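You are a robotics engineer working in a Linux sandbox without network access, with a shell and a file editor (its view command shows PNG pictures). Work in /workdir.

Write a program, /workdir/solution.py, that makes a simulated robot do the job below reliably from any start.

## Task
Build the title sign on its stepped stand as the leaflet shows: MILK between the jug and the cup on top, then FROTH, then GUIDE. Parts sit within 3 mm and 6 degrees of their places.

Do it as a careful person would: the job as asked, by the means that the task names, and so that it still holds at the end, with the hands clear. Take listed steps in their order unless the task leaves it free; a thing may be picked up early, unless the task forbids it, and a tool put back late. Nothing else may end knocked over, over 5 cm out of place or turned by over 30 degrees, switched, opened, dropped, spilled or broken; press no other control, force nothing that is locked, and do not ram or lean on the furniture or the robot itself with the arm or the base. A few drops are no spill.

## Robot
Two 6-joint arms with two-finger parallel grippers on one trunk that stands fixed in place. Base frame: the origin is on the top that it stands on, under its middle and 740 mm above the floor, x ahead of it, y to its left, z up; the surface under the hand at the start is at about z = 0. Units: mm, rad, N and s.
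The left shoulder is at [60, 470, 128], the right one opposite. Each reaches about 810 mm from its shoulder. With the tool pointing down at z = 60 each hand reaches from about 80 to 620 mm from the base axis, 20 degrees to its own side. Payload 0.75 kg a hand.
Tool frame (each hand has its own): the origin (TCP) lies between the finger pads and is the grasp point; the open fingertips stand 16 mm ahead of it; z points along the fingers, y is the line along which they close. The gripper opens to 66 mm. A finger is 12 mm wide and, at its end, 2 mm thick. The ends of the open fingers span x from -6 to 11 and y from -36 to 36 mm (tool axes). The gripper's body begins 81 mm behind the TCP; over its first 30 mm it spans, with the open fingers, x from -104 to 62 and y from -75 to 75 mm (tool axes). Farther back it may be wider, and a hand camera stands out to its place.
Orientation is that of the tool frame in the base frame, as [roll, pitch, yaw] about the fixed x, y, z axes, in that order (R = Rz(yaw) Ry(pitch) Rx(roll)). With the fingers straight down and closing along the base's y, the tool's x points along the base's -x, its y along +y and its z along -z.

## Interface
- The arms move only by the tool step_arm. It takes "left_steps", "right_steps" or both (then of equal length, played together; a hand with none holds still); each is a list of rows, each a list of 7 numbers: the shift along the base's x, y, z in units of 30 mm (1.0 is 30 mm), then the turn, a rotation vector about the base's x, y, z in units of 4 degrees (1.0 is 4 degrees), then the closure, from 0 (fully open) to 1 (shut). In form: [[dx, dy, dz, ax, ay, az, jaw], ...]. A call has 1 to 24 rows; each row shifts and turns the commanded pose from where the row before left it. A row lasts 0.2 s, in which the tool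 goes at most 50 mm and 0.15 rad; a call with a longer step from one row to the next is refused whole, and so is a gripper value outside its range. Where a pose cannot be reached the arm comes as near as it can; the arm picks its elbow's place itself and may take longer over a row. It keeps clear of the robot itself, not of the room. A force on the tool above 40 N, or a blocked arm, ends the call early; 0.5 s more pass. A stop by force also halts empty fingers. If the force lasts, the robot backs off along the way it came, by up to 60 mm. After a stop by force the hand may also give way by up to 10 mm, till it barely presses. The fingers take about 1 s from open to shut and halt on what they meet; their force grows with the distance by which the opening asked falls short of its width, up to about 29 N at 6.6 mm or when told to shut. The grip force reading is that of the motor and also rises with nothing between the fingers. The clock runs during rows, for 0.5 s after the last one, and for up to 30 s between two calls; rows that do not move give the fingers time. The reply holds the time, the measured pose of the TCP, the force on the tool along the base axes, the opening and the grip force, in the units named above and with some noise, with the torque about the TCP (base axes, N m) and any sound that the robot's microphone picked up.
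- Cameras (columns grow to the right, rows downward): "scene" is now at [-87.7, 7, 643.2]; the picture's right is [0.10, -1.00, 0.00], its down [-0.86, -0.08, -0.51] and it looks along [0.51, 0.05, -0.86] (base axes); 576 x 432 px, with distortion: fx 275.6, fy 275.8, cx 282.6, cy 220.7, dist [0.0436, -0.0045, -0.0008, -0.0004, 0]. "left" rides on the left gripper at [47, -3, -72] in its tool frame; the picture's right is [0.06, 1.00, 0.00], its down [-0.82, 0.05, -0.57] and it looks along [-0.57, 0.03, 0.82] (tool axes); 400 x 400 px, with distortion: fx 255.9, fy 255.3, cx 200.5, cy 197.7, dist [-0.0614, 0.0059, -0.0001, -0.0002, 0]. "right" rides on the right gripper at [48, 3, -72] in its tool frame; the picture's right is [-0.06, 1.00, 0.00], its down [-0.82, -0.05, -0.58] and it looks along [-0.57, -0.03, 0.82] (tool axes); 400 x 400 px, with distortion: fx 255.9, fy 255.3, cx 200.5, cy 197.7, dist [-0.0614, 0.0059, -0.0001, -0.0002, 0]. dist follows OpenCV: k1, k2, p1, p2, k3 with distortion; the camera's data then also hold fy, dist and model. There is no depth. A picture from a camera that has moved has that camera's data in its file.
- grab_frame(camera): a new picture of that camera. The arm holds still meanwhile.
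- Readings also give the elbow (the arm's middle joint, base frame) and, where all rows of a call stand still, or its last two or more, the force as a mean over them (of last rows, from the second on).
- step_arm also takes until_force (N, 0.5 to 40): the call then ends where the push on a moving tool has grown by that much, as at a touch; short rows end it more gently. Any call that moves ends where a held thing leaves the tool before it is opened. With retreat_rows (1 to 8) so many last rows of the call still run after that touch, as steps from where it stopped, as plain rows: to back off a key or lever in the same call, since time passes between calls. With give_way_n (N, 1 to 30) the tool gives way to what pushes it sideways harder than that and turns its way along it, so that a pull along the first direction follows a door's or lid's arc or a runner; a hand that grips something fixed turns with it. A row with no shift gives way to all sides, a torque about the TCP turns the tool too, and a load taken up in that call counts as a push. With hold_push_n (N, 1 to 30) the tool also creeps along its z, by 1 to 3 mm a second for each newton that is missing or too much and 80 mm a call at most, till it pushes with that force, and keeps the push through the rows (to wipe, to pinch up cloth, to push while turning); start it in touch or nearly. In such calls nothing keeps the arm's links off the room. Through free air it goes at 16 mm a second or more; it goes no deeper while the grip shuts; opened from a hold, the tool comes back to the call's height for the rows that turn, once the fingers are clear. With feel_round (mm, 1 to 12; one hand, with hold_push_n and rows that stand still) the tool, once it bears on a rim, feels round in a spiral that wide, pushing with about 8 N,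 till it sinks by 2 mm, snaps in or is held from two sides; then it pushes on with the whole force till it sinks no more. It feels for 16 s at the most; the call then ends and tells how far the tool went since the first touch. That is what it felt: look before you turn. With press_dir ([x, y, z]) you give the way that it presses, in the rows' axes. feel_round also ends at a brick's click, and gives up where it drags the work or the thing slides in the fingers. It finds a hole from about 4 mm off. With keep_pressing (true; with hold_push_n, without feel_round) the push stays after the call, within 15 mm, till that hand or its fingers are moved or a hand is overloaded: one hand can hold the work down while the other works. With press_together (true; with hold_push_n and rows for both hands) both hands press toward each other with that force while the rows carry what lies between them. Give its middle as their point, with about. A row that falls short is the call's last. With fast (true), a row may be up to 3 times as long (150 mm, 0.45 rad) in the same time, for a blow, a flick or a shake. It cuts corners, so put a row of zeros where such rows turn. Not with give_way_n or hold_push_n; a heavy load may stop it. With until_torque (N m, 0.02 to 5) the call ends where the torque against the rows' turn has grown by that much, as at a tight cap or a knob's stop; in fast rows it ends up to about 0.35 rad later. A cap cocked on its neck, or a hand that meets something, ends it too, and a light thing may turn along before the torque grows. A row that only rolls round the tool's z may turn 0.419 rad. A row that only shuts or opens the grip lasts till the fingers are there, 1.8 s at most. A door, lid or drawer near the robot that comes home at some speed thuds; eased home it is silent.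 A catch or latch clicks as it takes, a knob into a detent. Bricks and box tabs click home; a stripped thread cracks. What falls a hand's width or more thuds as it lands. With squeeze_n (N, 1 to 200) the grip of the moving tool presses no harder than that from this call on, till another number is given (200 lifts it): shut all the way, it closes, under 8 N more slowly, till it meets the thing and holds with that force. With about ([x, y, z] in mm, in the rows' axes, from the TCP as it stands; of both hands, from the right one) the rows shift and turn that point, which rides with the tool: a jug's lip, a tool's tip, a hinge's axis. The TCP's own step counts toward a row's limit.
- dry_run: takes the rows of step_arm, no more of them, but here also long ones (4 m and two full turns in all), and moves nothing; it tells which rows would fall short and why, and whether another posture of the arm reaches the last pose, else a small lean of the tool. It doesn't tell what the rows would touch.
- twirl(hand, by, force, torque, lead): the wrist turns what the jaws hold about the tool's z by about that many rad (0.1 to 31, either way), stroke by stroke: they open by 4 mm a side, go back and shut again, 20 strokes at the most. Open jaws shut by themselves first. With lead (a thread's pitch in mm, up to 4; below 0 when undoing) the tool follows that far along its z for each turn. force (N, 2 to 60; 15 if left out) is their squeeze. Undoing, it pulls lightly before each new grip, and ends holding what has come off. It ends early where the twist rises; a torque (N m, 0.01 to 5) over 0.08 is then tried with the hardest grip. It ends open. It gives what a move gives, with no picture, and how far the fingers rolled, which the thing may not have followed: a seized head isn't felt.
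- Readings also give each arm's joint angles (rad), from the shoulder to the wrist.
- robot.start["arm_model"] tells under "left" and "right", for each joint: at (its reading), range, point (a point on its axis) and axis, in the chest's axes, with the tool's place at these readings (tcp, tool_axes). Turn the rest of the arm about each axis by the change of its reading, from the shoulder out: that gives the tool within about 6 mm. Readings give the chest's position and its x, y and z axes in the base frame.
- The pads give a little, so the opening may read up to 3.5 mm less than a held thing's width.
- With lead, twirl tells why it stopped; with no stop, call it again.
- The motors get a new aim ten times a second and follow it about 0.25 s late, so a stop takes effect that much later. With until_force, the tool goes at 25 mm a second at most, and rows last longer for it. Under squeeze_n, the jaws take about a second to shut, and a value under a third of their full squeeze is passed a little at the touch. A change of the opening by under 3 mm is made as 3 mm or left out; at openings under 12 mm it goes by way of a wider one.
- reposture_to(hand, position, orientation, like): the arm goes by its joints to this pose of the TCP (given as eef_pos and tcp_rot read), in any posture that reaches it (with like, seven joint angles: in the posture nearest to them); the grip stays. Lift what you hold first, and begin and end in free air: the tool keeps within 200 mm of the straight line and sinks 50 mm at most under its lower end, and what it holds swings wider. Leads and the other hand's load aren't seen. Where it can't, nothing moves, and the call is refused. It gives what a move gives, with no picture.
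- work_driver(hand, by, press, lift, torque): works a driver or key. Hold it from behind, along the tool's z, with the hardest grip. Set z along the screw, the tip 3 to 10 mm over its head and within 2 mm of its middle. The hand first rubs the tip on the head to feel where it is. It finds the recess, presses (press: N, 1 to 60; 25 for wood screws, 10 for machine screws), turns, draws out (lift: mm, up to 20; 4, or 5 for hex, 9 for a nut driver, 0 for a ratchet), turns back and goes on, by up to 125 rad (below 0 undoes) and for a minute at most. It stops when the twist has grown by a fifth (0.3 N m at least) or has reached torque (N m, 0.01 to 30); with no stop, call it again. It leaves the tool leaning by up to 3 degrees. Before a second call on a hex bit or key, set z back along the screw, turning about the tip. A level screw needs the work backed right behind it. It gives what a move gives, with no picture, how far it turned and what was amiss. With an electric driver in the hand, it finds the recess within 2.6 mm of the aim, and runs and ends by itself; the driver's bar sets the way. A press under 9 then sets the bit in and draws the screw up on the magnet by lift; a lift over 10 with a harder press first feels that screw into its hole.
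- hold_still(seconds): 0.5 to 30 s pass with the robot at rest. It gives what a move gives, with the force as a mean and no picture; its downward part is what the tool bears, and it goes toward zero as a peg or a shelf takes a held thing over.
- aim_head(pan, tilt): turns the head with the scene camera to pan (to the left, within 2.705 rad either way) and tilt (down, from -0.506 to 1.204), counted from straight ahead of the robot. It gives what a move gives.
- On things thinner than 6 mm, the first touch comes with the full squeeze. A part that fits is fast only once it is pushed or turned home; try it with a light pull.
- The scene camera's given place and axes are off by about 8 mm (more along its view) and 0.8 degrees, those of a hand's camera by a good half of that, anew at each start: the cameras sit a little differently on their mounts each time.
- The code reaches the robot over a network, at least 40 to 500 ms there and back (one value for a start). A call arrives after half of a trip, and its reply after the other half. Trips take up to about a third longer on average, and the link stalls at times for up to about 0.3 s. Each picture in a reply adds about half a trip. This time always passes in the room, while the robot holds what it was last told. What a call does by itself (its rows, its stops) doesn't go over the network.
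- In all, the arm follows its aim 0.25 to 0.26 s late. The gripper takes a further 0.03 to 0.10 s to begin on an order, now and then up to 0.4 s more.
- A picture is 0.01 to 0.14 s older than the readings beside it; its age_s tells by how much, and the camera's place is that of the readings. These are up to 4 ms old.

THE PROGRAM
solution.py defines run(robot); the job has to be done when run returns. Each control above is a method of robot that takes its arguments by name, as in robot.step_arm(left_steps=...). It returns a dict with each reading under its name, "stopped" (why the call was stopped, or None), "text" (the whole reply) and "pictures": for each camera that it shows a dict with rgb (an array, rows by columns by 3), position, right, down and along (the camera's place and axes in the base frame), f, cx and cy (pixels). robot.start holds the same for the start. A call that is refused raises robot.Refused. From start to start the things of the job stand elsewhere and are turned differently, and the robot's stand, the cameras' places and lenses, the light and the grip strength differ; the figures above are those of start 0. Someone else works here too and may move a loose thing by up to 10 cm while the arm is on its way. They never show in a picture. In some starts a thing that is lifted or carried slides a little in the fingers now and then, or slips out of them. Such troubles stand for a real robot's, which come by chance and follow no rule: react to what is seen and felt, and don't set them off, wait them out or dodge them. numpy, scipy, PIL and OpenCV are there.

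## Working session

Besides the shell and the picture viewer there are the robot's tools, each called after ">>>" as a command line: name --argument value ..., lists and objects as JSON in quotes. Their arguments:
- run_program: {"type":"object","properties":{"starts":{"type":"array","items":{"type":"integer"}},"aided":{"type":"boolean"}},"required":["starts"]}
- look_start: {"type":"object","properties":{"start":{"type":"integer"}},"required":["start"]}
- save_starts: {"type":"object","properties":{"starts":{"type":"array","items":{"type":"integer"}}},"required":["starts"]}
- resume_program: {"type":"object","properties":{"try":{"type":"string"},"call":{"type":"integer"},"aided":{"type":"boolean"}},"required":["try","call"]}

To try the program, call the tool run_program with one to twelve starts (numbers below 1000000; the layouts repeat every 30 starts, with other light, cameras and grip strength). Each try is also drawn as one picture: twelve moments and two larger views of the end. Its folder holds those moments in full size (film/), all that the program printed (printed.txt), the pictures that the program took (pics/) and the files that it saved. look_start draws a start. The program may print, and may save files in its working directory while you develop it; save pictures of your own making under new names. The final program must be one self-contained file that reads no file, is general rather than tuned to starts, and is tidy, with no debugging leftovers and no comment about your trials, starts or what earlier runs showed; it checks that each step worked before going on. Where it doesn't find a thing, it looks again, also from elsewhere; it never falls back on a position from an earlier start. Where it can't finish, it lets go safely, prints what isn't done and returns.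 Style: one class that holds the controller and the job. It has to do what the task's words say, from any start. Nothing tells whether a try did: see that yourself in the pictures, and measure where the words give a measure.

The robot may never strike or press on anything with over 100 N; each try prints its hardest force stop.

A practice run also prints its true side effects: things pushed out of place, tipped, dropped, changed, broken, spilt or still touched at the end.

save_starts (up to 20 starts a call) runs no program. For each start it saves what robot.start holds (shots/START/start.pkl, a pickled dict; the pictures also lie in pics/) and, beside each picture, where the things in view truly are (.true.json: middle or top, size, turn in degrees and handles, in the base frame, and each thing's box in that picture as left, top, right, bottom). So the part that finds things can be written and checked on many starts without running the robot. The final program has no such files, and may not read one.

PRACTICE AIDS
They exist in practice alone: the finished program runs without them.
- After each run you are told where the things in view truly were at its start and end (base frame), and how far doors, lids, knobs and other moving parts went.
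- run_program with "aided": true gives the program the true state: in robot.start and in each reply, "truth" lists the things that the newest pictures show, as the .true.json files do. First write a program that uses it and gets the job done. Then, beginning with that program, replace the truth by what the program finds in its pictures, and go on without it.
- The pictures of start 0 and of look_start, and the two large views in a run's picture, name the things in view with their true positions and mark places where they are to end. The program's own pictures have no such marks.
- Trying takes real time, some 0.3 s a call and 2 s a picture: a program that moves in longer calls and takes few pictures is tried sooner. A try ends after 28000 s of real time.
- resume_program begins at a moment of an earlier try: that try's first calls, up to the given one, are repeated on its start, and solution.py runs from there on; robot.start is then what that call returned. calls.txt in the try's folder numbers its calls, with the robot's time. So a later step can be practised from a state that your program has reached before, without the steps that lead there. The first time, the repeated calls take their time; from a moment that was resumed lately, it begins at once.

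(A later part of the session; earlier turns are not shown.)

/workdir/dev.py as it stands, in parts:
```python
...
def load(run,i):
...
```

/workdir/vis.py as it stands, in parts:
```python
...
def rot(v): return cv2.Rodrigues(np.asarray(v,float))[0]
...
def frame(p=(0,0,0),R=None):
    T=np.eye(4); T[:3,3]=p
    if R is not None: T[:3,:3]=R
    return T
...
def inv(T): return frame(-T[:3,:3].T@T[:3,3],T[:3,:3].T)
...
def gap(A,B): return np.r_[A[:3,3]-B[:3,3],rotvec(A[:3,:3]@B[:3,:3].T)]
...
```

```bash
cd /workdir && cat dev.py && cat glyphs.py && cat ba.py && cat sheet.py && ls runs tmp
```

```text
from vis import *
import pickle,glob,json
np.set_printoptions(precision=2,suppress=True,linewidth=200)
MOUNT={}
def tool(read,h): return frame(read[h+'_eef_pos'],Rotation.from_euler('xyz',read[h+'_tcp_rot']).as_matrix())
def load(run,i):
    d=pickle.load(open(glob.glob(f'runs/{run}/v{i:03d}_*')[0],'rb')); v=make_view(d['pic']); v.d=d; h=v.hand=d['cam']; v.name=(run,i)
    if h!='scene':
        v.tool=tool(d['read'],h); v.w=d['read'][h+'_grip_width']
        if (run,h) not in MOUNT:
            s=pickle.load(open('shots/%s/start.pkl'%run.split('start')[1],'rb')); u=make_view(s['pictures'][h])
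            MOUNT[run,h]=fit_mount(u,inv(tool(s,h))@u.pose,s[h+'_grip_width'])
        v.mount=MOUNT[run,h]; v.pose=v.tool@v.mount; v.read=v.pose.copy(); v.mask=finger_mask(v,v.mount,v.w)
    return v
def grid(ims,cols,out='tmp/a.png'):
    ims=list(ims)
    while len(ims)%cols: ims.append(ims[0]*0)
    cv2.imwrite(out,np.vstack([np.hstack(ims[i:i+cols]) for i in range(0,len(ims),cols)]))
def stand(px=128,pr=4,ph=10.5,z0=10,z1=58,z2=106,py=0,L=284,D=156,y1=26):
    pr_=[prism([[(-D/2,0),(D/2,0),(D/2,z2),(y1,z2),(y1,z1),(-y1,z1),(-y1,z0),(-D/2,z0)]],'x',-L/2,L/2,'brown')]
    for y,z in((-52,z0),(0,z1),(52,z2)):
        for x in(-px,px): pr_.append(prism([arc(x,y+py,pr,pr,n=24)],'z',z,z+ph,'tan'))
    return pr_
def rail(n,pitch=42,w=19,h=9,px=128,r=4.5,L=280,W=28,H=16):
    return [prism([rect(0,0,L,W)]+[rect((i-(n-1)/2)*pitch,0,w,h) for i in range(n)]+[arc(x,0,r,r,n=24) for x in(-px,px)],'z',0,H,'tan')]
def rack(L=184,W=96,H=18,w=19,h=9,pitch=46,row=28):
    return [prism([rect(0,0,L,W)]+[rect((i-1.5)*pitch,y,w,h) for i in range(4) for y in(-row,row)],'z',0,H,'grey')]
def base(fw=34,fh=4,ft=12,tw=18,tt=8,th=9):
    return [prism([rect(0,0,fw,ft)],'z',0,fh,'foot'),prism([rect(0,0,tw,tt)],'z',-th,0,'foot')]
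PL=np.array([3,3,1e-3,1e-5,1e-5,.03])
CAM=np.array([15,15,15,.07,.07,.07])
def truths(run):
    s=run.split('start')[1]; T=[]
    for c in('scene','left','right'):
        for t in json.load(open(f'shots/{s}/pics/000_{c}.true.json'))['things']:
            if not any(t['name']==u['name'] and t['centre']==u['centre'] for u in T): T.append(t)
    return T
def world(run,sh):
    B={}
    for t in truths(run):
        x,y,z=t['centre']; a=t['yaw']; n=t['name']
        if n.startswith('stepped'): B['stand']=NS(kind='stand',pose=level(x,y,0,a))
        if n.startswith('six'): B['r6']=NS(kind='rail6',pose=level(x,y,0,a))
        if n.startswith('five'): B['r5b' if 'r5a' in B else 'r5a']=NS(kind='rail5',pose=level(x,y,0,a))
        if n=='letter d': B['rackl']=NS(kind='rack',pose=level(x,y,0,a)@frame((69,-28,0)))
        if n=='letter m': B['rackr']=NS(kind='rack',pose=level(x,y,0,a)@frame((23,-28,0)))
    for k,b in B.items(): b.shape=sh[b.kind]; b.sigma=None; b.name=k
    return B
def locate(v,B,reaches=(8,5,3,2)):
    best=None; p0=v.pose.copy(); v.prior=p0
    for s,T in coarse(v,B,top=3):
        v.pose=T; r=fit(v,B,CAM,reaches)
        if best is None or r.score>best[0]: best=(r.score,v.pose.copy())
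    v.pose=best[1]; return best[0]
RACKS={'rackl':'DEFGHIIK','rackr':'LMORTU'}
def seat(i): return frame(((i%4-1.5)*46,28 if i<4 else -28,18))
def rectify(v,T,y=-6,sc=7):
    xs=np.arange(-22,22,1/sc); zs=np.arange(52,-12,-1/sc); X,Z=np.meshgrid(xs,zs)
    uv=project(v,apply(T,np.stack([X,np.full_like(X,y),Z],-1)))[0].astype(np.float32)
    im=cv2.remap(v.rgb[:,:,::-1].copy(),uv[...,0],uv[...,1],cv2.INTER_CUBIC); o=im.copy()
    for x in range(-20,21,5): cv2.line(o,(int((x+22)*sc),0),(int((x+22)*sc),999),(255,0,0) if x%10 else (0,0,255))
    for z in range(-10,51,5): cv2.line(o,(0,int((52-z)*sc)),(999,int((52-z)*sc)),(255,0,0) if z%10 else (0,0,255))
    return cv2.addWeighted(im,.75,o,.25,0)
from vis import *
G0=dict(
 D=dict(l=-15,c=-2,r=15,s=8.4,t=8,ri=6.6),
 E=dict(l=-13,r=14,m=10,s=8.4,t=8,a=17,b=25),
 F=dict(l=-13,r=14,m=10,s=8.4,t=8,a=17,b=25),
 G=dict(c=0,a=16,ai=7.8,bi=13,e=50,x0=1,x1=16,z0=16,z1=23,z2=7,x2=8),
 H=dict(r=15,s=8.4,a=17,b=25),
 I=dict(r=9,s=4.2,t=8),
 K=dict(l=-15,s=8.4,u0=6,u1=16,d0=7,d1=17,z0=26.5,z1=14,cx=2,cz=23.5,ex=-3.5,ez=17),
 L=dict(l=-13,r=14,s=8.4,t=8),
 M=dict(r=17,s=8.4,t=8.4,v=21,w=2.5,z=8,k=25),
 O=dict(a=16,ai=7.8,bi=13),
 R=dict(l=-15,s=8.4,c=1.5,ro=12.8,ri=4.8,d0=7,d1=17,ex=-2.5,kx=7,cz=29.4),
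 T=dict(r=15,s=4.2,t=8),
 U=dict(r=15,s=8.4,c=15,t=8),
)
def glyph(n,p,H=42):
    p=NS(**p)
    if n=='D': return [[(p.l,H),(p.l,0)]+arc(p.c,H/2,p.r-p.c,H/2,-90,90,11),[(p.l+p.s,H-p.t),(p.l+p.s,p.t)]+arc(p.c,H/2,p.ri-p.c,H/2-p.t,-90,90,11)]
    if n in'EF':
        i=p.l+p.s
        return [[(p.l,H),(p.l,0)]+([(p.r,0),(p.r,p.t),(i,p.t)] if n=='E' else [(i,0)])+[(i,p.a),(p.m,p.a),(p.m,p.b),(i,p.b),(i,H-p.t),(p.r,H-p.t),(p.r,H)]]
    if n=='G': return [arc(p.c,H/2,p.a,H/2,p.e,316,17)+[(p.x1,p.z2),(p.x1,p.z1),(p.x0,p.z1),(p.x0,p.z0),(p.x2,p.z0)]+arc(p.c,H/2,p.ai,p.bi,320,p.e,15)]
    if n=='H':
        i=p.r-p.s; return [[(-p.r,0),(-i,0),(-i,p.a),(i,p.a),(i,0),(p.r,0),(p.r,H),(i,H),(i,p.b),(-i,p.b),(-i,H),(-p.r,H)]]
    if n=='I':
        h=[(p.r,0),(p.r,p.t),(p.s,p.t),(p.s,H-p.t),(p.r,H-p.t),(p.r,H)]; return [h+[(-x,z) for x,z in h[::-1]]]
    if n=='K':
        i=p.l+p.s; return [[(p.l,0),(i,0),(i,p.z1),(p.ex,p.ez),(p.d0,0),(p.d1,0),(p.cx,p.cz),(p.u1,H),(p.u0,H),(i,p.z0),(i,H),(p.l,H)]]
    if n=='L': return [[(p.l,0),(p.r,0),(p.r,p.t),(p.l+p.s,p.t),(p.l+p.s,H),(p.l,H)]]
    if n=='M':
        h=[(p.w,p.z),(p.r-p.s,p.k),(p.r-p.s,0),(p.r,0),(p.r,H),(p.t,H)]; return [h+[(0,p.v)]+[(-x,z) for x,z in h[::-1]]]
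    if n=='O': return [arc(0,H/2,p.a,H/2,n=24),arc(0,H/2,p.ai,p.bi,n=20)]
    if n=='R':
        i=p.l+p.s; lo=2*p.cz-H
        return [[(p.l,H),(p.l,0),(i,0),(i,lo),(p.ex,lo),(p.d0,0),(p.d1,0),(p.kx,lo+1.2)]+arc(p.c,p.cz,p.ro,H-p.cz,-50,90,8),[(i,p.cz+p.ri),(i,p.cz-p.ri)]+arc(p.c,p.cz,p.ri,p.ri,-90,90,8)]
    if n=='T': return [[(-p.s,0),(p.s,0),(p.s,H-p.t),(p.r,H-p.t),(p.r,H),(-p.r,H),(-p.r,H-p.t),(-p.s,H-p.t)]]
    if n=='U':
        i=p.r-p.s; return [[(-p.r,H)]+arc(0,p.c,p.r,p.c,180,360,13)+[(p.r,H),(i,H)]+arc(0,p.c,i,p.c-p.t,360,180,9)+[(-i,H)]]
def piece(n,p,H=42,gt=12,fw=34,fh=3,ft=12,tw=18,tt=8,th=12):
    return [prism([[(x,z+fh) for x,z in l] for l in glyph(n,p,H)],'y',-gt/2,gt/2,'white'),prism([rect(0,0,fw,ft)],'z',0,fh,'foot'),prism([rect(0,0,tw,tt)],'z',-th,0,'foot')]
JUG=[[(-16,0),(7,0),(6.5,10),(17,15),(17,36),(3.7,36),(3.3,40),(-5,40),(-17,42),(-12.5,31)],[(4.5,32),(12.7,32),(12.7,17.5),(6,14)]]
CUP=[[(-14,0),(2,0),(2,2),(0,3.5),(3.5,9.5),(8,9),(12,10.5),(15,14),(16,18),(15,22),(12,25.5),(8,27),(4.8,27),(5,30),(-17,30),(-15.5,12),(-12,3.5),(-14,2)],[(4.4,23),(8,23),(11,21),(12,18),(11,15),(8,13),(4,13.5)]]
_g=glyph
for n,L in(('jug',JUG),('cup',CUP)):
    G0[n]={f'{a}{i}_{j}':float(p[k]) for i,l in enumerate(L) for j,p in enumerate(l) for k,a in enumerate('xz') if not(k==1 and p[1]==0)}
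def glyph(n,p,H=42):
    if n in('jug','cup'): return [[(p[f'x{i}_{j}'],p.get(f'z{i}_{j}',0)) for j in range(len(l))] for i,l in enumerate(JUG if n=='jug' else CUP)]
    return _g(n,p,H)
from dev import *
from scipy.sparse import csr_matrix, hstack, vstack, diags
def ends(prisms):
    """all candidate edges in fixed order"""
    out=[]
    for pr in prisms:
        for ring in pr.rings:
            for i in range(len(ring)):
                p,q=ring[i],ring[(i+1)%len(ring)]
                for a,b in((np.r_[p,pr.lo],np.r_[q,pr.lo]),(np.r_[p,pr.hi],np.r_[q,pr.hi]),(np.r_[p,pr.lo],np.r_[p,pr.hi])): out.append((a@pr.axes,b@pr.axes))
    return np.array(out)
def dshape(fn,par,names,s):
    E0=ends(fn(par)); mid=E0[:,0][None]+s.t[:,None,None]*(E0[:,1]-E0[:,0])[None]
    idx=np.linalg.norm(mid-s.P[:,None],axis=2).argmin(1); out={}
    for n in names:
        q=dict(par); q[n]+=1e-3; d=(ends(fn(q))-E0)/1e-3
        if np.abs(d).max()>1e-6: out[n]=d[idx,0]+s.t[:,None]*(d[idx,1]-d[idx,0])
    return out
def bundle(views,kinds,par,free,rounds=(4,3,2,2),psig=3.,verbose=True):
    """kinds: name->(fn(par)->prisms, spacing); view.B list of bodies (kind,pose,sigma,prior, optional parent/rel)"""
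    bodies=[]
    for v in views:
        for b in v.B:
            if b.sigma is not None and not any(b is c for c in bodies): bodies.append(b)
    for b in bodies:
        if getattr(b,'prior',None) is None: b.prior=b.pose.copy()
    col={id(m):len(free)+6*i for i,m in enumerate(views+bodies)}; N=len(free)+6*(len(views)+len(bodies)); par0=dict(par)
    for reach in rounds:
        sh={k:shape(fn(par),sp) for k,(fn,sp) in kinds.items()}; ds={k:dshape(kinds[k][0],par,free,sh[k]) for k in sh}
        rows=[]
        for v in views:
            for b in v.B: b.shape=sh[b.kind]
            for b in v.B:
                if getattr(b,'mute',0): continue
                e=thin(visible(v,b,v.B),2)
                if not len(e.i): continue
                at,pk=find_edges(v,e.uv,e.n,reach); q=np.clip((pk-6)/25,0,1)*np.sqrt(pk/np.maximum(pk[:,:1],1))
                P=apply(b.pose,b.shape.P[e.i]); d=jac(v,P,e.n); J=np.zeros((len(P),N))
                c=col[id(v)]; J[:,c:c+6]=-np.c_[d,np.cross(P-v.pose[:3,3],d)]
                if b.sigma is not None: c=col[id(b)]; J[:,c:c+6]=np.c_[d,np.cross(P-b.pose[:3,3],d)]
                for n,dP in ds[b.kind].items(): J[:,free.index(n)]=((dP[e.i]@b.pose[:3,:3].T)*d).sum(1)
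                rows.append((csr_matrix(J),at,q))
        J=vstack([r[0] for r in rows]).tocsr(); at=np.vstack([r[1] for r in rows]); q=np.vstack([r[2] for r in rows])
        info=1/np.concatenate([np.full(len(free),psig)]+[CAM]*len(views)+[b.sigma for b in bodies])**2
        off=np.concatenate([[par[n]-par0[n] for n in free]]+[gap(v.pose,v.read) for v in views]+[gap(b.pose,b.prior) for b in bodies])
        x=np.zeros(N)
        for it in range(8):
            sc=max(.5,reach*.7**(it+1)); r=at-(J@x)[:,None]; w=q/(1+(r/sc)**2)**2; k=w.argmax(1)[:,None]
            w=np.take_along_axis(w,k,1)[:,0]; a=np.take_along_axis(at,k,1)[:,0]; r=a-J@x
            H=(J.T@diags(w/(2*sc)**2)@J).toarray()+np.diag(info); x=np.linalg.solve(H,J.T@(w/(2*sc)**2*a)-info*off)
        for i,n in enumerate(free): par[n]+=x[i]
        for m in views+bodies: m.pose=nudge(m.pose,x[col[id(m)]:col[id(m)]+6])
        if verbose: print('reach',reach,'n',len(w),'meanw %.3f'%w.mean(),'rms %.3f'%np.sqrt((w*r*r).sum()/w.sum()))
    sd=np.sqrt(np.diag(np.linalg.inv(H)))
    sh={k:shape(fn(par),sp) for k,(fn,sp) in kinds.items()}
    for v in views:
        for b in v.B: b.shape=sh[b.kind]
    return {n:sd[i] for i,n in enumerate(free)}
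def sub(par,pre): return {k[len(pre):]:v for k,v in par.items() if k.startswith(pre)}
import sys,pickle,cv2,numpy as np,glob
def sheet(files,out,cols=3,scale=1.5,rot=True):
    ims=[]
    for f in files:
        d=pickle.load(open(f,'rb')); im=d['pic']['rgb'][:,:,::-1]
        if rot and d['cam']!='scene': im=im[::-1,::-1]
        im=cv2.resize(im,(int(400*scale),int(400*scale)),interpolation=cv2.INTER_CUBIC).copy()
        cv2.putText(im,f.split('/')[-1][:-4],(5,20),0,0.7,(0,0,255),2); ims.append(im)
    while len(ims)%cols: ims.append(ims[0]*0)
    cv2.imwrite(out,np.vstack([np.hstack(ims[i:i+cols]) for i in range(0,len(ims),cols)]))
if __name__=='__main__':
    d=sys.argv[1]; idx=[int(a) for a in sys.argv[4:]]
    sheet([glob.glob(f'{d}/v{i:03d}_*.pkl')[0] for i in idx],'tmp/s.png',int(sys.argv[2]),float(sys.argv[3]))
runs:
002_start1
004_start0
005_start0
006_start31
006_start36

tmp:
a.png
b.png
cams.pkl
g0.png
g1.png
g2.png
g3.png
g4.png
g5.png
g6.png
par10.pkl
par8.pkl
s.png
s1.png
s2.png
```

View /workdir/start0/pics/000_scene.png

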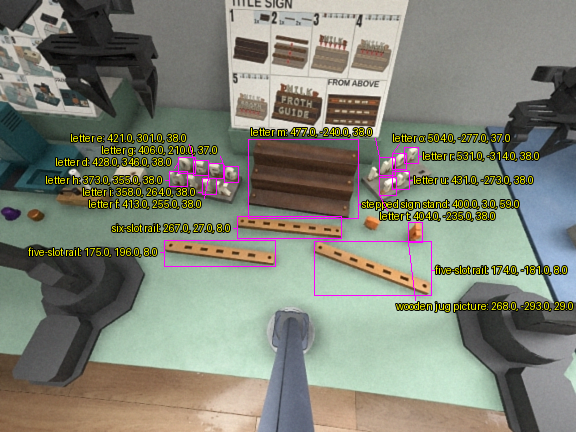

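```bash
cd /workdir && cat t10.py; cat t9.py; python3 -c "
import pickle,json
s=pickle.load(open('shots/0/start.pkl','rb'))
print(s['arm_model'])
print(s['text'])
for c in ('scene','left','right'):
  for t in json.load(open(f'shots/0/pics/000_{c}.true.json'))['things']: print(c,t)
"; ls runs/005_start0 runs/006_start31
```

```text
from ba import *
from glyphs import *
par=pickle.load(open('tmp/par8.pkl','rb')); par.update(b_tw=18,b_tt=8,b_th=11)
for n in('jug','cup'):
    for k,x in G0[n].items(): par[f'{n}_{k}']=x
kinds=dict(stand=(lambda p:stand(128,4,11.3,11.6,57.8,103.8,-5),4),rail5=(lambda p:rail(5,41,19,9,128,4.7),3),rail6=(lambda p:rail(6,41,19,9,128,4.7),3),rack=(lambda p:rack(**sub(p,'k_')),2))
for n in G0: kinds[n]=(lambda p,n=n:piece(n,sub(p,n+'_'),**sub(p,'b_')),1.2)
sh={k:shape(fn(par),sp) for k,(fn,sp) in kinds.items()}
V=[];Ws=[]
for run,ids in(('005_start0',[1,2,3,4,5,6,7,8,9,10,11,12,15,16,17,18]),('006_start31',list(range(1,22))+[26]),('006_start36',list(range(1,22))+[26])):
    W=world(run,sh)
    for h,s in RACKS.items():
        for i,n in enumerate(s):
            if n=='R' and run!='005_start0': continue
            W[h+str(i)]=NS(kind=n,shape=sh[n],pose=W[h].pose@seat(i)@frame((0,0,.3)),sigma=None,name=n)
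    if run=='005_start0':
        W['jug']=NS(kind='jug',shape=sh['jug'],pose=level(268,-293,11,-178),sigma=None)
        W['cup']=NS(kind='cup',shape=sh['cup'],pose=level(286.3,-188.5,11,60.5),sigma=None)
    B=list(W.values()); Ws.append(W)
    for i in ids:
        v=load(run,i); v.B=[b for b in B if not(b.kind=='jug' and i>5)]; s=locate(v,v.B)
        if s>.2: V.append(v)
        else: print('drop',run,i,s)
    for b in B: b.sigma=np.array([.5,.5,1e-3,1e-5,1e-5,.01]) if len(b.kind)>4 else np.array([1.5,1.5,2,.003,.003,.02])
free=[k for k in par if k[:3] in('jug','cup','b_t')]
sd=bundle(V,kinds,par,free,(3,3,2,2,2),1.)
print(sub(par,'b_'))
for n in('jug','cup'): print(n,[np.round(l,1).tolist() for l in glyph(n,sub(par,n+'_'))],Ws[0][n].pose[:3,3])
for W in Ws: print([W[h].pose[2,3].round(2) for h in RACKS])
pickle.dump(par,open('tmp/par10.pkl','wb'))
pickle.dump([dict(name=v.name,hand=v.hand,pose=v.pose,mount=v.mount,tool=v.tool,read=v.d['read'],given=make_view(v.d['pic']).pose) for v in V],open('tmp/cams.pkl','wb'))
ix={v.name[1]:v for v in V if v.name[0]=='005_start0'}
grid([draw(ix[i],ix[i].B,4,(130,100,150,150)) for i in(2,3,4,5)]+[draw(ix[10],ix[10].B,4,(250,220,150,150)),draw(ix[15],ix[15].B,4,(0,240,150,150))],3)
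from ba import *
from glyphs import *
from scipy.optimize import least_squares
sh=dict(stand=shape(stand(128,4,11.3,11.6,57.8,103.8,-5),3),rail5=shape(rail(5,41,19,9,128,4.7),2),rail6=shape(rail(6,41,19,9,128,4.7),2),rack=shape(rack(188,91.5,18,20.6,10.3),2),base=shape(base(th=11),1))
run='005_start0'; W=world(run,sh); B=list(W.values())
V={i:load(run,i) for i in(1,2,3,4,5,9,10,15)}
for v in V.values(): locate(v,B)
# cup by rays
print(on_plane(V[4],[(399-187,399-226)],0),on_plane(V[5],[(399-191,399-221)],0))
jug=NS(shape=sh['base'],pose=level(268,-293,11,-178),sigma=PL)
cup=NS(shape=sh['base'],pose=level(291,-193,11,-178+45+5),sigma=np.array([8,8,1e-3,1e-5,1e-5,.3]))
grid([draw(V[i],[jug,cup],3,(130,90,150,150)) for i in(1,2,3,4,5)]+[draw(V[10],[jug,cup],3,(250,220,150,150))],3)
cup.pose=level(287,-190,11,62)
for i in(5,4,5,4,10,4): 
    cup.sigma=np.array([1,1,1e-3,1e-5,1e-5,.03]); fit(V[i],[cup],np.full(6,1e-5),(5,3,2))
print(cup.pose[:3,3],np.degrees(rotvec(cup.pose[:3,:3])))
fit(V[2],[jug],np.full(6,1e-5),(3,2))
grid([rectify(V[2],jug.pose,6,12),rectify(V[4],cup.pose,6,12),rectify(V[15],cup.pose,-6,12)],3)
{'left': {'at': [0.62814, -0.18396, 0.0, 1.37672, 0.00262, 1.96175, 0.62832], 'range': [[-3.05433, 3.05433], [-1.81514, 1.22173], [0.0, 0.0], [0.03491, 3.10669], [-3.05433, 3.05433], [-1.8326, 2.19911], [-3.05433, 3.05433]], 'point': [[60.0, 470.0, -48.0], [60.0, 470.0, 0.0], [60.0, 470.0, 0.0], [63.0, 467.8, 305.9], [213.4, 358.6, 379.7], [288.6, 304.0, 416.6], [287.3, 304.6, 311.9]], 'axis': [[0.0, 0.0, -1.0], [0.5876, 0.8092, 0.0], [0.0, 0.0, 0.0], [0.5876, 0.8092, 0.0], [-0.752, 0.5461, -0.3691], [0.5884, 0.8086, -0.0025], [0.0119, -0.0056, 0.9999]], 'slides': [False, False, False, False, False, False, False], 'tcp': [286.3, 305.1, 216.9], 'tool_axes': [[-0.9999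, -0.0001, 0.0112], [-0.0001, 1.0, 0.0056], [-0.0112, 0.0056, -0.9999]]}, 'right': {'at': [0.00175, -0.06562, 0.0, 1.73084, -0.00227, 1.49086, 0.00052], 'range': [[-3.05433, 3.05433], [-1.81514, 1.22173], [0.0, 0.0], [0.03491, 3.10669], [-3.05433, 3.05433], [-1.8326, 2.19911], [-3.05433, 3.05433]], 'point': [[60.0, -470.0, -48.0], [60.0, -470.0, 0.0], [60.0, -470.0, 0.0], [99.7, -469.9, 303.3], [298.9, -469.6, 284.5], [398.4, -469.4, 275.0], [396.9, -469.7, 170.3]], 'axis': [[0.0, 0.0, 1.0], [-0.0017, 1.0, 0.0], [0.0, 0.0, 0.0], [-0.0017, 1.0, 0.0], [0.9956, 0.0017, -0.0942], [-0.0019, 1.0, -0.0023], [-0.0144, -0.0023, -0.9999]], 'slides': [False, False, False, False, False, False, False], 'tcp': [395.6, -469.9, 75.3], 'tool_axes': [[-0.9999, -0.0007, 0.0136], [-0.0007, 1.0, -0.0023], [-0.0136, -0.0023, -0.9999]]}}
time: 0.0
left_eef_pos: [286.3, 305.3, 344.9]
left_tcp_rot: [3.136, -0.01, 3.141]
left_wrist_force: [0.6, -0.2, 0.1]
left_torque: [-0.01, 0.04, -0.03]
left_grip_width: 66.0
left_finger_force: 0.1
left_joint angles: [0.628, -0.183, 0.0, 1.377, 0.003, 1.962, 0.628]
left_elbow: [62.8, 468.1, 434.0]
right_eef_pos: [395.6, -469.8, 203.4]
right_tcp_rot: [-3.14, -0.014, -3.141]
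right_wrist_force: [0.4, 1.1, -0.4]
right_torque: [0.05, 0.07, 0.0]
right_grip_width: 66.0
right_finger_force: 0.0
right_joint angles: [0.002, -0.066, 0.0, 1.731, -0.002, 1.491, 0.0]
right_elbow: [100.1, -470.1, 431.0]
chest position: [-0.0, 0.0, 128.1]
chest axes: [[1.0, 0.0, 0.0], [0.0, 1.0, 0.0], [0.0, 0.0, 1.0]]
head pan, tilt: [0.096, 1.037]
scene {'name': 'stepped sign stand', 'centre': [400.0, 3.0, 59.0], 'size': [284.0, 156.0, 118.0], 'yaw': -94.0, 'tilt': 0, 'foot_top_z': [0.0, 118.0], 'box': [248, 139, 358, 218]}
scene {'name': 'five-slot rail', 'centre': [175.0, 196.0, 8.0], 'size': [280.0, 28.0, 16.0], 'yaw': -92.0, 'tilt': 0, 'foot_top_z': [0.0, 16.0], 'box': [164, 240, 275, 266]}
scene {'name': 'letter g', 'centre': [406.0, 210.0, 37.0], 'size': [34.0, 12.0, 57.0], 'yaw': -99.0, 'tilt': 0, 'foot_top_z': [9.0, 66.0], 'box': [224, 166, 238, 182]}
scene {'name': 'letter u', 'centre': [431.0, -273.0, 38.0], 'size': [34.0, 12.0, 57.0], 'yaw': -54.0, 'tilt': 0, 'foot_top_z': [9.0, 66.0], 'box': [392, 171, 409, 189]}
scene {'name': 'letter i', 'centre': [358.0, 264.0, 38.0], 'size': [34.0, 12.0, 57.0], 'yaw': -99.0, 'tilt': 0, 'foot_top_z': [9.0, 66.0], 'box': [202, 178, 216, 194]}
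scene {'name': 'letter d', 'centre': [428.0, 346.0, 38.0], 'size': [34.0, 12.0, 57.0], 'yaw': -99.0, 'tilt': 0, 'foot_top_z': [9.0, 66.0], 'box': [178, 157, 195, 173]}
scene {'name': 'letter e', 'centre': [421.0, 301.0, 38.0], 'size': [34.0, 12.0, 57.0], 'yaw': -99.0, 'tilt': 0, 'foot_top_z': [9.0, 66.0], 'box': [193, 160, 208, 175]}
scene {'name': 'five-slot rail', 'centre': [174.0, -181.0, 8.0], 'size': [280.0, 28.0, 16.0], 'yaw': 73.0, 'tilt': 0, 'foot_top_z': [0.0, 16.0], 'box': [314, 241, 431, 295]}
scene {'name': 'letter f', 'centre': [413.0, 255.0, 38.0], 'size': [34.0, 12.0, 57.0], 'yaw': -99.0, 'tilt': 0, 'foot_top_z': [9.0, 66.0], 'box': [208, 163, 223, 178]}
scene {'name': 'letter r', 'centre': [531.0, -314.0, 38.0], 'size': [34.0, 12.0, 57.0], 'yaw': -54.0, 'tilt': 0, 'foot_top_z': [9.0, 66.0], 'box': [404, 147, 418, 163]}
scene {'name': 'letter o', 'centre': [504.0, -277.0, 37.0], 'size': [34.0, 12.0, 57.0], 'yaw': -54.0, 'tilt': 0, 'foot_top_z': [9.0, 66.0], 'box': [392, 153, 406, 169]}
scene {'name': 'letter t', 'centre': [404.0, -235.0, 38.0], 'size': [34.0, 12.0, 57.0], 'yaw': -54.0, 'tilt': 0, 'foot_top_z': [9.0, 66.0], 'box': [379, 177, 396, 195]}
scene {'name': 'letter h', 'centre': [373.0, 355.0, 38.0], 'size': [34.0, 12.0, 57.0], 'yaw': -99.0, 'tilt': 0, 'foot_top_z': [9.0, 66.0], 'box': [169, 171, 187, 186]}
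scene {'name': 'six-slot rail', 'centre': [267.0, 27.0, 8.0], 'size': [280.0, 28.0, 16.0], 'yaw': -91.0, 'tilt': 0, 'foot_top_z': [0.0, 16.0], 'box': [237, 216, 341, 238]}
scene {'name': 'wooden jug picture', 'centre': [268.0, -293.0, 29.0], 'size': [34.0, 12.0, 57.0], 'yaw': -178.0, 'tilt': 0, 'foot_top_z': [0.0, 57.0], 'box': [408, 222, 422, 242]}
scene {'name': 'letter m', 'centre': [477.0, -240.0, 38.0], 'size': [34.0, 12.0, 57.0], 'yaw': -54.0, 'tilt': 0, 'foot_top_z': [9.0, 66.0], 'box': [379, 157, 395, 175]}
left {'name': 'stepped sign stand', 'centre': [400.0, 3.0, 59.0], 'size': [284.0, 156.0, 118.0], 'yaw': -94.0, 'tilt': 0, 'foot_top_z': [0.0, 118.0], 'box': [-11, 83, 110, 210]}
left {'name': 'five-slot rail', 'centre': [175.0, 196.0, 8.0], 'size': [280.0, 28.0, 16.0], 'yaw': -92.0, 'tilt': 0, 'foot_top_z': [0.0, 16.0], 'box': [41, -13, 243, 23]}
left {'name': 'letter g', 'centre': [406.0, 210.0, 37.0], 'size': [34.0, 12.0, 57.0], 'yaw': -99.0, 'tilt': 0, 'foot_top_z': [9.0, 66.0], 'box': [129, 151, 153, 172]}
left {'name': 'letter u', 'centre': [431.0, -273.0, 38.0], 'size': [34.0, 12.0, 57.0], 'yaw': -54.0, 'tilt': 0, 'foot_top_z': [9.0, 66.0]}
left {'name': 'letter i', 'centre': [358.0, 264.0, 38.0], 'size': [34.0, 12.0, 57.0], 'yaw': -99.0, 'tilt': 0, 'foot_top_z': [9.0, 66.0], 'box': [165, 126, 187, 148]}
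left {'name': 'letter d', 'centre': [428.0, 346.0, 38.0], 'size': [34.0, 12.0, 57.0], 'yaw': -99.0, 'tilt': 0, 'foot_top_z': [9.0, 66.0], 'box': [210, 172, 232, 195]}
left {'name': 'letter e', 'centre': [421.0, 301.0, 38.0], 'size': [34.0, 12.0, 57.0], 'yaw': -99.0, 'tilt': 0, 'foot_top_z': [9.0, 66.0], 'box': [184, 165, 205, 188]}
left {'name': 'five-slot rail', 'centre': [174.0, -181.0, 8.0], 'size': [280.0, 28.0, 16.0], 'yaw': 73.0, 'tilt': 0, 'foot_top_z': [0.0, 16.0]}
left {'name': 'letter f', 'centre': [413.0, 255.0, 38.0], 'size': [34.0, 12.0, 57.0], 'yaw': -99.0, 'tilt': 0, 'foot_top_z': [9.0, 66.0], 'box': [156, 158, 179, 181]}
left {'name': 'letter r', 'centre': [531.0, -314.0, 38.0], 'size': [34.0, 12.0, 57.0], 'yaw': -54.0, 'tilt': 0, 'foot_top_z': [9.0, 66.0]}
left {'name': 'letter o', 'centre': [504.0, -277.0, 37.0], 'size': [34.0, 12.0, 57.0], 'yaw': -54.0, 'tilt': 0, 'foot_top_z': [9.0, 66.0]}
left {'name': 'letter t', 'centre': [404.0, -235.0, 38.0], 'size': [34.0, 12.0, 57.0], 'yaw': -54.0, 'tilt': 0, 'foot_top_z': [9.0, 66.0]}
left {'name': 'letter h', 'centre': [373.0, 355.0, 38.0], 'size': [34.0, 12.0, 57.0], 'yaw': -99.0, 'tilt': 0, 'foot_top_z': [9.0, 66.0], 'box': [220, 142, 244, 165]}
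left {'name': 'six-slot rail', 'centre': [267.0, 27.0, 8.0], 'size': [280.0, 28.0, 16.0], 'yaw': -91.0, 'tilt': 0, 'foot_top_z': [0.0, 16.0], 'box': [-9, 36, 117, 80]}
left {'name': 'wooden jug picture', 'centre': [268.0, -293.0, 29.0], 'size': [34.0, 12.0, 57.0], 'yaw': -178.0, 'tilt': 0, 'foot_top_z': [0.0, 57.0]}
left {'name': 'letter m', 'centre': [477.0, -240.0, 38.0], 'size': [34.0, 12.0, 57.0], 'yaw': -54.0, 'tilt': 0, 'foot_top_z': [9.0, 66.0]}
right {'name': 'stepped sign stand', 'centre': [400.0, 3.0, 59.0], 'size': [284.0, 156.0, 118.0], 'yaw': -94.0, 'tilt': 0, 'foot_top_z': [0.0, 118.0]}
right {'name': 'five-slot rail', 'centre': [175.0, 196.0, 8.0], 'size': [280.0, 28.0, 16.0], 'yaw': -92.0, 'tilt': 0, 'foot_top_z': [0.0, 16.0]}
right {'name': 'letter g', 'centre': [406.0, 210.0, 37.0], 'size': [34.0, 12.0, 57.0], 'yaw': -99.0, 'tilt': 0, 'foot_top_z': [9.0, 66.0]}
right {'name': 'letter u', 'centre': [431.0, -273.0, 38.0], 'size': [34.0, 12.0, 57.0], 'yaw': -54.0, 'tilt': 0, 'foot_top_z': [9.0, 66.0], 'box': [382, 105, 412, 144]}
right {'name': 'letter i', 'centre': [358.0, 264.0, 38.0], 'size': [34.0, 12.0, 57.0], 'yaw': -99.0, 'tilt': 0, 'foot_top_z': [9.0, 66.0]}
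right {'name': 'letter d', 'centre': [428.0, 346.0, 38.0], 'size': [34.0, 12.0, 57.0], 'yaw': -99.0, 'tilt': 0, 'foot_top_z': [9.0, 66.0]}
right {'name': 'letter e', 'centre': [421.0, 301.0, 38.0], 'size': [34.0, 12.0, 57.0], 'yaw': -99.0, 'tilt': 0, 'foot_top_z': [9.0, 66.0]}
right {'name': 'five-slot rail', 'centre': [174.0, -181.0, 8.0], 'size': [280.0, 28.0, 16.0], 'yaw': 73.0, 'tilt': 0, 'foot_top_z': [0.0, 16.0]}
right {'name': 'letter f', 'centre': [413.0, 255.0, 38.0], 'size': [34.0, 12.0, 57.0], 'yaw': -99.0, 'tilt': 0, 'foot_top_z': [9.0, 66.0]}
right {'name': 'letter r', 'centre': [531.0, -314.0, 38.0], 'size': [34.0, 12.0, 57.0], 'yaw': -54.0, 'tilt': 0, 'foot_top_z': [9.0, 66.0]}
right {'name': 'letter o', 'centre': [504.0, -277.0, 37.0], 'size': [34.0, 12.0, 57.0], 'yaw': -54.0, 'tilt': 0, 'foot_top_z': [9.0, 66.0]}
right {'name': 'letter t', 'centre': [404.0, -235.0, 38.0], 'size': [34.0, 12.0, 57.0], 'yaw': -54.0, 'tilt': 0, 'foot_top_z': [9.0, 66.0]}
right {'name': 'letter h', 'centre': [373.0, 355.0, 38.0], 'size': [34.0, 12.0, 57.0], 'yaw': -99.0, 'tilt': 0, 'foot_top_z': [9.0, 66.0]}
right {'name': 'six-slot rail', 'centre': [267.0, 27.0, 8.0], 'size': [280.0, 28.0, 16.0], 'yaw': -91.0, 'tilt': 0, 'foot_top_z': [0.0, 16.0]}
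right {'name': 'wooden jug picture', 'centre': [268.0, -293.0, 29.0], 'size': [34.0, 12.0, 57.0], 'yaw': -178.0, 'tilt': 0, 'foot_top_z': [0.0, 57.0]}
right {'name': 'letter m', 'centre': [477.0, -240.0, 38.0], 'size': [34.0, 12.0, 57.0], 'yaw': -54.0, 'tilt': 0, 'foot_top_z': [9.0, 66.0], 'box': [404, 154, 412, 160]}
runs/005_start0:
calls.txt
film
film.png
pics
printed.txt
solution.py
v000_scene.pkl
v001_jug.pkl
v002_jug.pkl
v003_jug.pkl
v004_cup.pkl
v005_cup.pkl
v006_rackR.pkl
v007_rackR.pkl
v008_rackR.pkl
v009_stand.pkl
v010_stand.pkl
v011_rail6.pkl
v012_rail6.pkl
v013_leaflet.pkl
v014_leaflet.pkl
v015_side.pkl
v016_rackL.pkl
v017_rackL.pkl
v018_rackL.pkl
v019_scene.pkl

runs/006_start31:
calls.txt
film
film.png
pics
printed.txt
solution.py
v000_scene.pkl
v001_rackl.pkl
v002_rackl.pkl
v003_rackl.pkl
v004_rackl.pkl
v005_rackl.pkl
v006_rackl.pkl
v007_rackl.pkl
v008_rackl.pkl
v009_rackl.pkl
v010_rackl.pkl
v011_rackl.pkl
v012_rackr.pkl
v013_rackr.pkl
v014_rackr.pkl
v015_rackr.pkl
v016_rackr.pkl
v017_rackr.pkl
v018_rackr.pkl
v019_rackr.pkl
v020_rackr.pkl
v021_fingers.pkl
v022_fingers.pkl
v023_fingers.pkl
v024_fingers.pkl
v025_fingers.pkl
v026_grip.pkl
v027_grip.pkl
v028_grip.pkl
v029_grip.pkl
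v030_scene.pkl
```

```bash
cd /workdir && cat > kin.py <<'EOF'
from vis import *
SIDE={'left':1,'right':-1}
def chain(h,q,L=200.):
    s=SIDE[h]; p=np.array([60.,470*s,128.1]); R=np.eye(3); axes=[];pts=[]
    for ax,a,link in(((0,0,-s),q[0],(0,0,0)),((0,1,0),q[1],(60,0,300)),((0,1,0),q[2]-np.pi/2,(0,0,0)),((-s,0,0),q[3],(300,0,0)),((0,1,0),q[4],(0,0,0)),((-s,0,0),q[5],(L,0,0))):
        axes.append(R@ax); pts.append(p); R=R@rot(np.array(ax)*a); p=p+R@link
    return frame(p,R@np.array([[0,0,1],[0,1,0],[-1,0,0.]])),np.array(axes),np.array(pts)
def jacobian(h,q,at=None):
    T,a,p=chain(h,q); return np.c_[np.cross(a,(T[:3,3] if at is None else at)-p),a].T
EOF
cat > t11.py <<'EOF'
from dev import *
from kin import *
C=pickle.load(open('tmp/cams.pkl','rb'))
E=[]
for c in C:
    h=c['hand']; q=np.delete(c['read'][h+'_joint angles'],2); T=chain(h,q)[0]
    g=gap(c['tool'],T); E.append(np.r_[T[:3,:3].T@g[:3],np.degrees(g[3:])])
print(np.mean(E,0),np.std(E,0))
for c in C:
    h=c['hand']; q=np.delete(c['read'][h+'_joint angles'],2)
    g=gap(c['pose']@inv(c['mount']),c['tool']); dq=np.linalg.solve(jacobian(h,q),g)
    print(c['name'][0][4:],c['name'][1],h[0],q,'g',g[:3].round(1),'dq',np.degrees(dq))
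EOF
python3 t11.py
```

```text
[ 0.26  0.01 -0.22  0.   -0.04 -0.01] [0.29 0.4  0.26 0.05 0.06 0.09]
start0 1 r [ 0.47 -0.29  2.37  0.02  1.06 -1.1 ] g [ 0.5 -2.1 -0.8] dq [-0.93  0.74 -0.49  0.54  0.85 -2.6 ]
start0 2 r [ 0.16 -0.23  2.54  0.61  0.85 -1.83] g [ 0.3 -0.7 -0.8] dq [-0.58  0.94 -0.58  0.08  1.05 -1.89]
start0 3 r [ 0.62 -0.5   2.71  0.11  0.58 -0.24] g [ 0.2 -2.2 -1.1] dq [-1.29  0.48 -0.29  1.44  0.86 -3.77]
start0 4 r [ 1.15 -0.11  2.37 -0.42  0.67  1.1 ] g [ 1.3 -3.2 -1.8] dq [-0.75  0.1   0.14  0.82  0.06 -2.73]
start0 5 r [ 0.79 -0.18  2.46  0.19  0.52 -0.41] g [ 0.4 -2.7 -1.3] dq [-1.06  0.34 -0.24  1.66  1.06 -3.59]
start0 6 r [ 0.41  0.01  1.88  0.    1.26 -0.21] g [ 0.7 -1.6 -2.1] dq [-0.47  0.52 -0.21  0.34  0.32 -1.9 ]
start0 7 r [ 0.3  -0.23  2.41  0.27  0.57 -0.53] g [ 0.7 -1.1 -2.4] dq [-0.6   0.78 -0.41  0.84  0.66 -2.62]
start0 8 r [ 0.42  0.56  1.24 -0.09  1.77 -0.21] g [ 0.7 -1.7 -1.5] dq [-0.32  0.45 -0.34  0.13  0.39 -1.68]
start0 9 r [ 1.18  0.37  1.16 -0.01  1.63  1.17] g [ 3.  -0.8 -0.2] dq [-0.62  0.57 -0.85  0.55  0.88 -1.89]
start0 10 r [ 0.98  0.31  1.64 -0.01  1.21  0.98] g [ 1.1 -1.9 -0.7] dq [-0.5   0.34 -0.38  0.54  0.79 -2.08]
start0 11 r [0.98 0.56 1.35 0.34 1.5  0.92] g [ 1.1 -1.8  0.3] dq [-0.47  0.28 -0.28  0.5   0.81 -1.86]
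start0 12 r [ 1.11  0.52  1.42 -0.07  1.39 -0.44] g [ 1.1 -2.4  0.1] dq [-0.43  0.1  -0.13  0.38  0.62 -1.97]
start0 15 r [ 0.13  0.01  1.75  0.54  1.31 -1.47] g [ 2.1 -1.4 -1.8] dq [-0.43  1.13 -1.    0.21  1.23 -1.67]
start0 16 l [ 0.63 -0.15  2.05  0.    1.25  0.48] g [-2.5 -0.4 -0.1] dq [-2.14  0.29 -0.27  3.9   0.92  1.58]
start0 17 l [ 0.91 -0.36  2.52 -0.46  0.71  1.06] g [-1.5  6.  -3.7] dq [-2.44 -0.03  0.02  4.32  0.22  1.05]
start0 18 l [ 0.3   0.06  1.85  0.01  1.26 -1.43] g [ 0.6 -0.5 -0.1] dq [-2.04  0.96 -1.15  3.89  1.53  1.58]
start31 1 l [ 0.61 -0.08  2.1  -0.13  0.93  0.61] g [-0.1  2.8 -2.4] dq [-0.18  0.1   0.38 -0.45 -0.16  0.71]
start31 2 l [ 0.73  0.01  2.02 -0.15  0.95  0.73] g [ 0.4  3.  -2.4] dq [-0.21  0.09  0.41 -0.44 -0.19  0.67]
start31 3 l [ 0.82  0.1   1.91 -0.17  0.99  0.83] g [ 0.8  3.2 -2.5] dq [-0.25  0.05  0.46 -0.4  -0.25  0.6 ]
start31 4 l [ 0.91  0.2   1.77 -0.18  1.04  0.91] g [ 1.2  3.3 -2.4] dq [-0.19  0.04  0.45 -0.54 -0.19  0.74]
start31 5 l [ 1.06  0.1   1.96 -0.26  0.97  1.12] g [ 1.7  4.  -2.4] dq [-0.37 -0.06  0.62 -0.41 -0.3   0.45]
start31 6 l [ 0.98 -0.01  2.1  -0.26  0.92  1.05] g [ 1.3  3.8 -2.5] dq [-0.36  0.01  0.55 -0.41 -0.27  0.55]
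start31 7 l [ 0.89 -0.12  2.21 -0.24  0.89  0.95] g [ 0.8  3.8 -2.7] dq [-0.41  0.06  0.52 -0.34 -0.27  0.39]
start31 8 l [ 0.76 -0.23  2.32 -0.22  0.87  0.81] g [ 0.5  3.4 -2.7] dq [-0.36  0.17  0.41 -0.44 -0.2   0.55]
start31 9 l [ 0.56 -0.11  2.13  0.08  0.96 -0.33] g [-0.1  3.1 -2.6] dq [-0.31  0.2   0.26 -0.28  0.07  0.48]
start31 10 l [ 0.95  0.23  1.71 -0.19  1.23  1.73] g [ 1.5  3.3 -1.9] dq [-0.16  0.08  0.35 -0.61 -0.02  0.74]
start31 11 l [0.73 0.05 1.73 0.   1.38 0.67] g [ 0.7  3.  -1.8] dq [-0.1  -0.06  0.43 -0.6  -0.14  0.8 ]
start31 12 r [ 0.5   0.05  1.97 -0.11  0.94  0.48] g [-0.7  2.6 -0.6] dq [ 0.28 -0.61  1.08  0.11 -1.85  0.69]
start31 13 r [ 0.38  0.02  2.01 -0.09  0.92  0.35] g [-0.7  1.8 -0.8] dq [ 0.23 -0.68  1.22  0.03 -1.94  0.66]
start31 14 r [ 0.25 -0.01  2.05 -0.05  0.9   0.2 ] g [-0.3  1.2 -0.7] dq [ 0.15 -0.69  1.19  0.04 -1.9   0.45]
start31 15 r [ 0.11 -0.02  2.07 -0.01  0.89  0.04] g [-0.2  0.4 -0.8] dq [ 0.01 -0.65  1.14  0.12 -1.78  0.34]
start31 16 r [ 0.46 -0.17  2.27 -0.14  0.81  0.47] g [-0.9  2.5 -0.6] dq [ 0.46 -0.62  1.   -0.17 -1.67  0.98]
start31 17 r [ 0.61 -0.13  2.22 -0.19  0.83  0.66] g [-1.2  3.1 -0.2] dq [ 0.42 -0.55  0.84  0.08 -1.56  0.72]
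start31 18 r [ 0.56  0.07  1.93 -0.21  1.11  1.36] g [-0.5  3.4 -1.7] dq [ 0.47 -0.43  0.94 -0.13 -1.74  0.98]
start31 19 r [ 0.05 -0.07  2.08  0.15  1.01 -0.88] g [-0.3 -0.5 -1.2] dq [-0.07 -0.66  1.11  0.15 -1.65  0.11]
start31 20 r [ 0.3  -0.03  1.8  -0.    1.37  0.23] g [-0.4  1.4 -1.5] dq [ 0.21 -0.87  1.32  0.05 -1.89  0.55]
start31 21 l [ 0.83 -0.28  2.15 -0.16  1.49 -0.7 ] g [ 2.6  3.6 -1.6] dq [-0.86  0.47  0.01 -0.31  0.19 -0.08]
start31 26 r [ 0.73 -0.36  2.32  1.1   0.76 -1.51] g [1.4 0.9 0.9] dq [ 0.3  -0.17  0.12  0.27 -1.02  0.61]
start36 1 l [ 0.32  0.07  1.94 -0.11  0.94  0.47] g [ 1.6  0.5 -1.2] dq [ 1.85  0.69 -0.48 -4.79  0.64  1.15]
start36 2 l [ 0.43  0.13  1.87 -0.13  0.97  0.59] g [ 2.4  0.2 -1. ] dq [ 1.79  0.75 -0.56 -4.78  0.61  1.05]
start36 3 l [ 0.53  0.21  1.76 -0.15  1.01  0.7 ] g [ 2.8 -0.  -1. ] dq [ 1.66  0.85 -0.72 -4.67  0.73  0.83]
start36 4 l [ 0.62  0.3   1.63 -0.16  1.07  0.79] g [ 3.  -0.4 -1.1] dq [ 1.6   0.92 -0.82 -4.61  0.79  0.78]
start36 5 l [ 0.74  0.18  1.86 -0.25  0.96  0.97] g [ 4.3 -0.9 -0.7] dq [ 1.52  1.04 -0.8  -4.61  0.72  0.75]
start36 6 l [ 0.66  0.07  1.99 -0.24  0.91  0.89] g [ 4.3 -0.6 -0.4] dq [ 1.64  0.96 -0.69 -4.74  0.62  0.88]
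start36 7 l [ 0.55 -0.02  2.1  -0.22  0.87  0.78] g [ 3.8 -0.2 -0.6] dq [ 1.77  0.97 -0.65 -4.78  0.66  1.08]
start36 8 l [ 0.42 -0.1   2.19 -0.18  0.84  0.63] g [ 3.   0.4 -0.7] dq [ 1.91  0.81 -0.44 -4.88  0.47  1.24]
start36 9 l [ 0.27  0.03  1.97  0.09  0.99 -0.46] g [ 0.2  1.6 -3.4] dq [ 1.81  0.78 -0.59 -4.66  0.63  1.07]
start36 10 l [ 0.65  0.32  1.57 -0.2   1.26  1.59] g [4.4 0.4 0.2] dq [ 1.68  0.93 -0.85 -4.76  0.78  0.84]
start36 11 l [ 0.45  0.18  1.56 -0.01  1.42  0.56] g [ 2.6  2.3 -2. ] dq [ 1.81  0.78 -0.66 -4.62  0.6   1.  ]
start36 12 r [ 0.7   0.29  1.62 -0.16  1.08  0.76] g [ 0.6 -0.5 -1.8] dq [ 0.05  0.02  0.38 -0.43 -0.59 -0.75]
start36 13 r [ 0.61  0.24  1.73 -0.15  1.03  0.68] g [ 0.2 -0.7 -1.7] dq [ 0.03  0.04  0.31 -0.34 -0.41 -0.85]
start36 14 r [ 0.51  0.16  1.83 -0.13  0.98  0.57] g [ 0.5 -0.5 -1.8] dq [ 0.04  0.13  0.23 -0.37 -0.41 -0.82]
start36 15 r [ 0.4   0.09  1.92 -0.11  0.95  0.45] g [ 0.2 -0.7 -2. ] dq [ 0.03  0.13  0.27 -0.34 -0.44 -0.8 ]
start36 16 r [ 0.73  0.07  1.99 -0.23  0.91  0.86] g [ 0.9 -0.6 -1.7] dq [-0.04  0.18  0.17 -0.36 -0.38 -0.86]
start36 17 r [ 0.82  0.15  1.88 -0.25  0.95  0.95] g [ 0.5 -0.4 -1.4] dq [ 0.01  0.03  0.3  -0.37 -0.48 -0.83]
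start36 18 r [ 0.73  0.32  1.57 -0.2   1.26  1.58] g [ 1.  -0.3 -1.7] dq [ 0.11  0.11  0.24 -0.56 -0.45 -0.57]
start36 19 r [ 0.35  0.07  1.94  0.09  0.99 -0.48] g [-0.  -0.8 -2.3] dq [ 0.05  0.19  0.2  -0.35 -0.28 -0.91]
start36 20 r [ 0.53  0.17  1.55 -0.01  1.42  0.53] g [ 0.5 -0.6 -1.7] dq [ 0.15 -0.    0.33 -0.51 -0.45 -0.59]
start36 21 l [ 0.83 -0.29  2.16 -0.16  1.48 -0.7 ] g [11.4  5.1  1.3] dq [ 0.5   1.34 -0.91 -4.    0.58 -0.71]
start36 26 r [ 0.74 -0.36  2.31  1.09  0.76 -1.51] g [ 0.7 -1.1 -1.3] dq [-0.59  0.43 -0.3  -0.29  1.12 -0.92]
```

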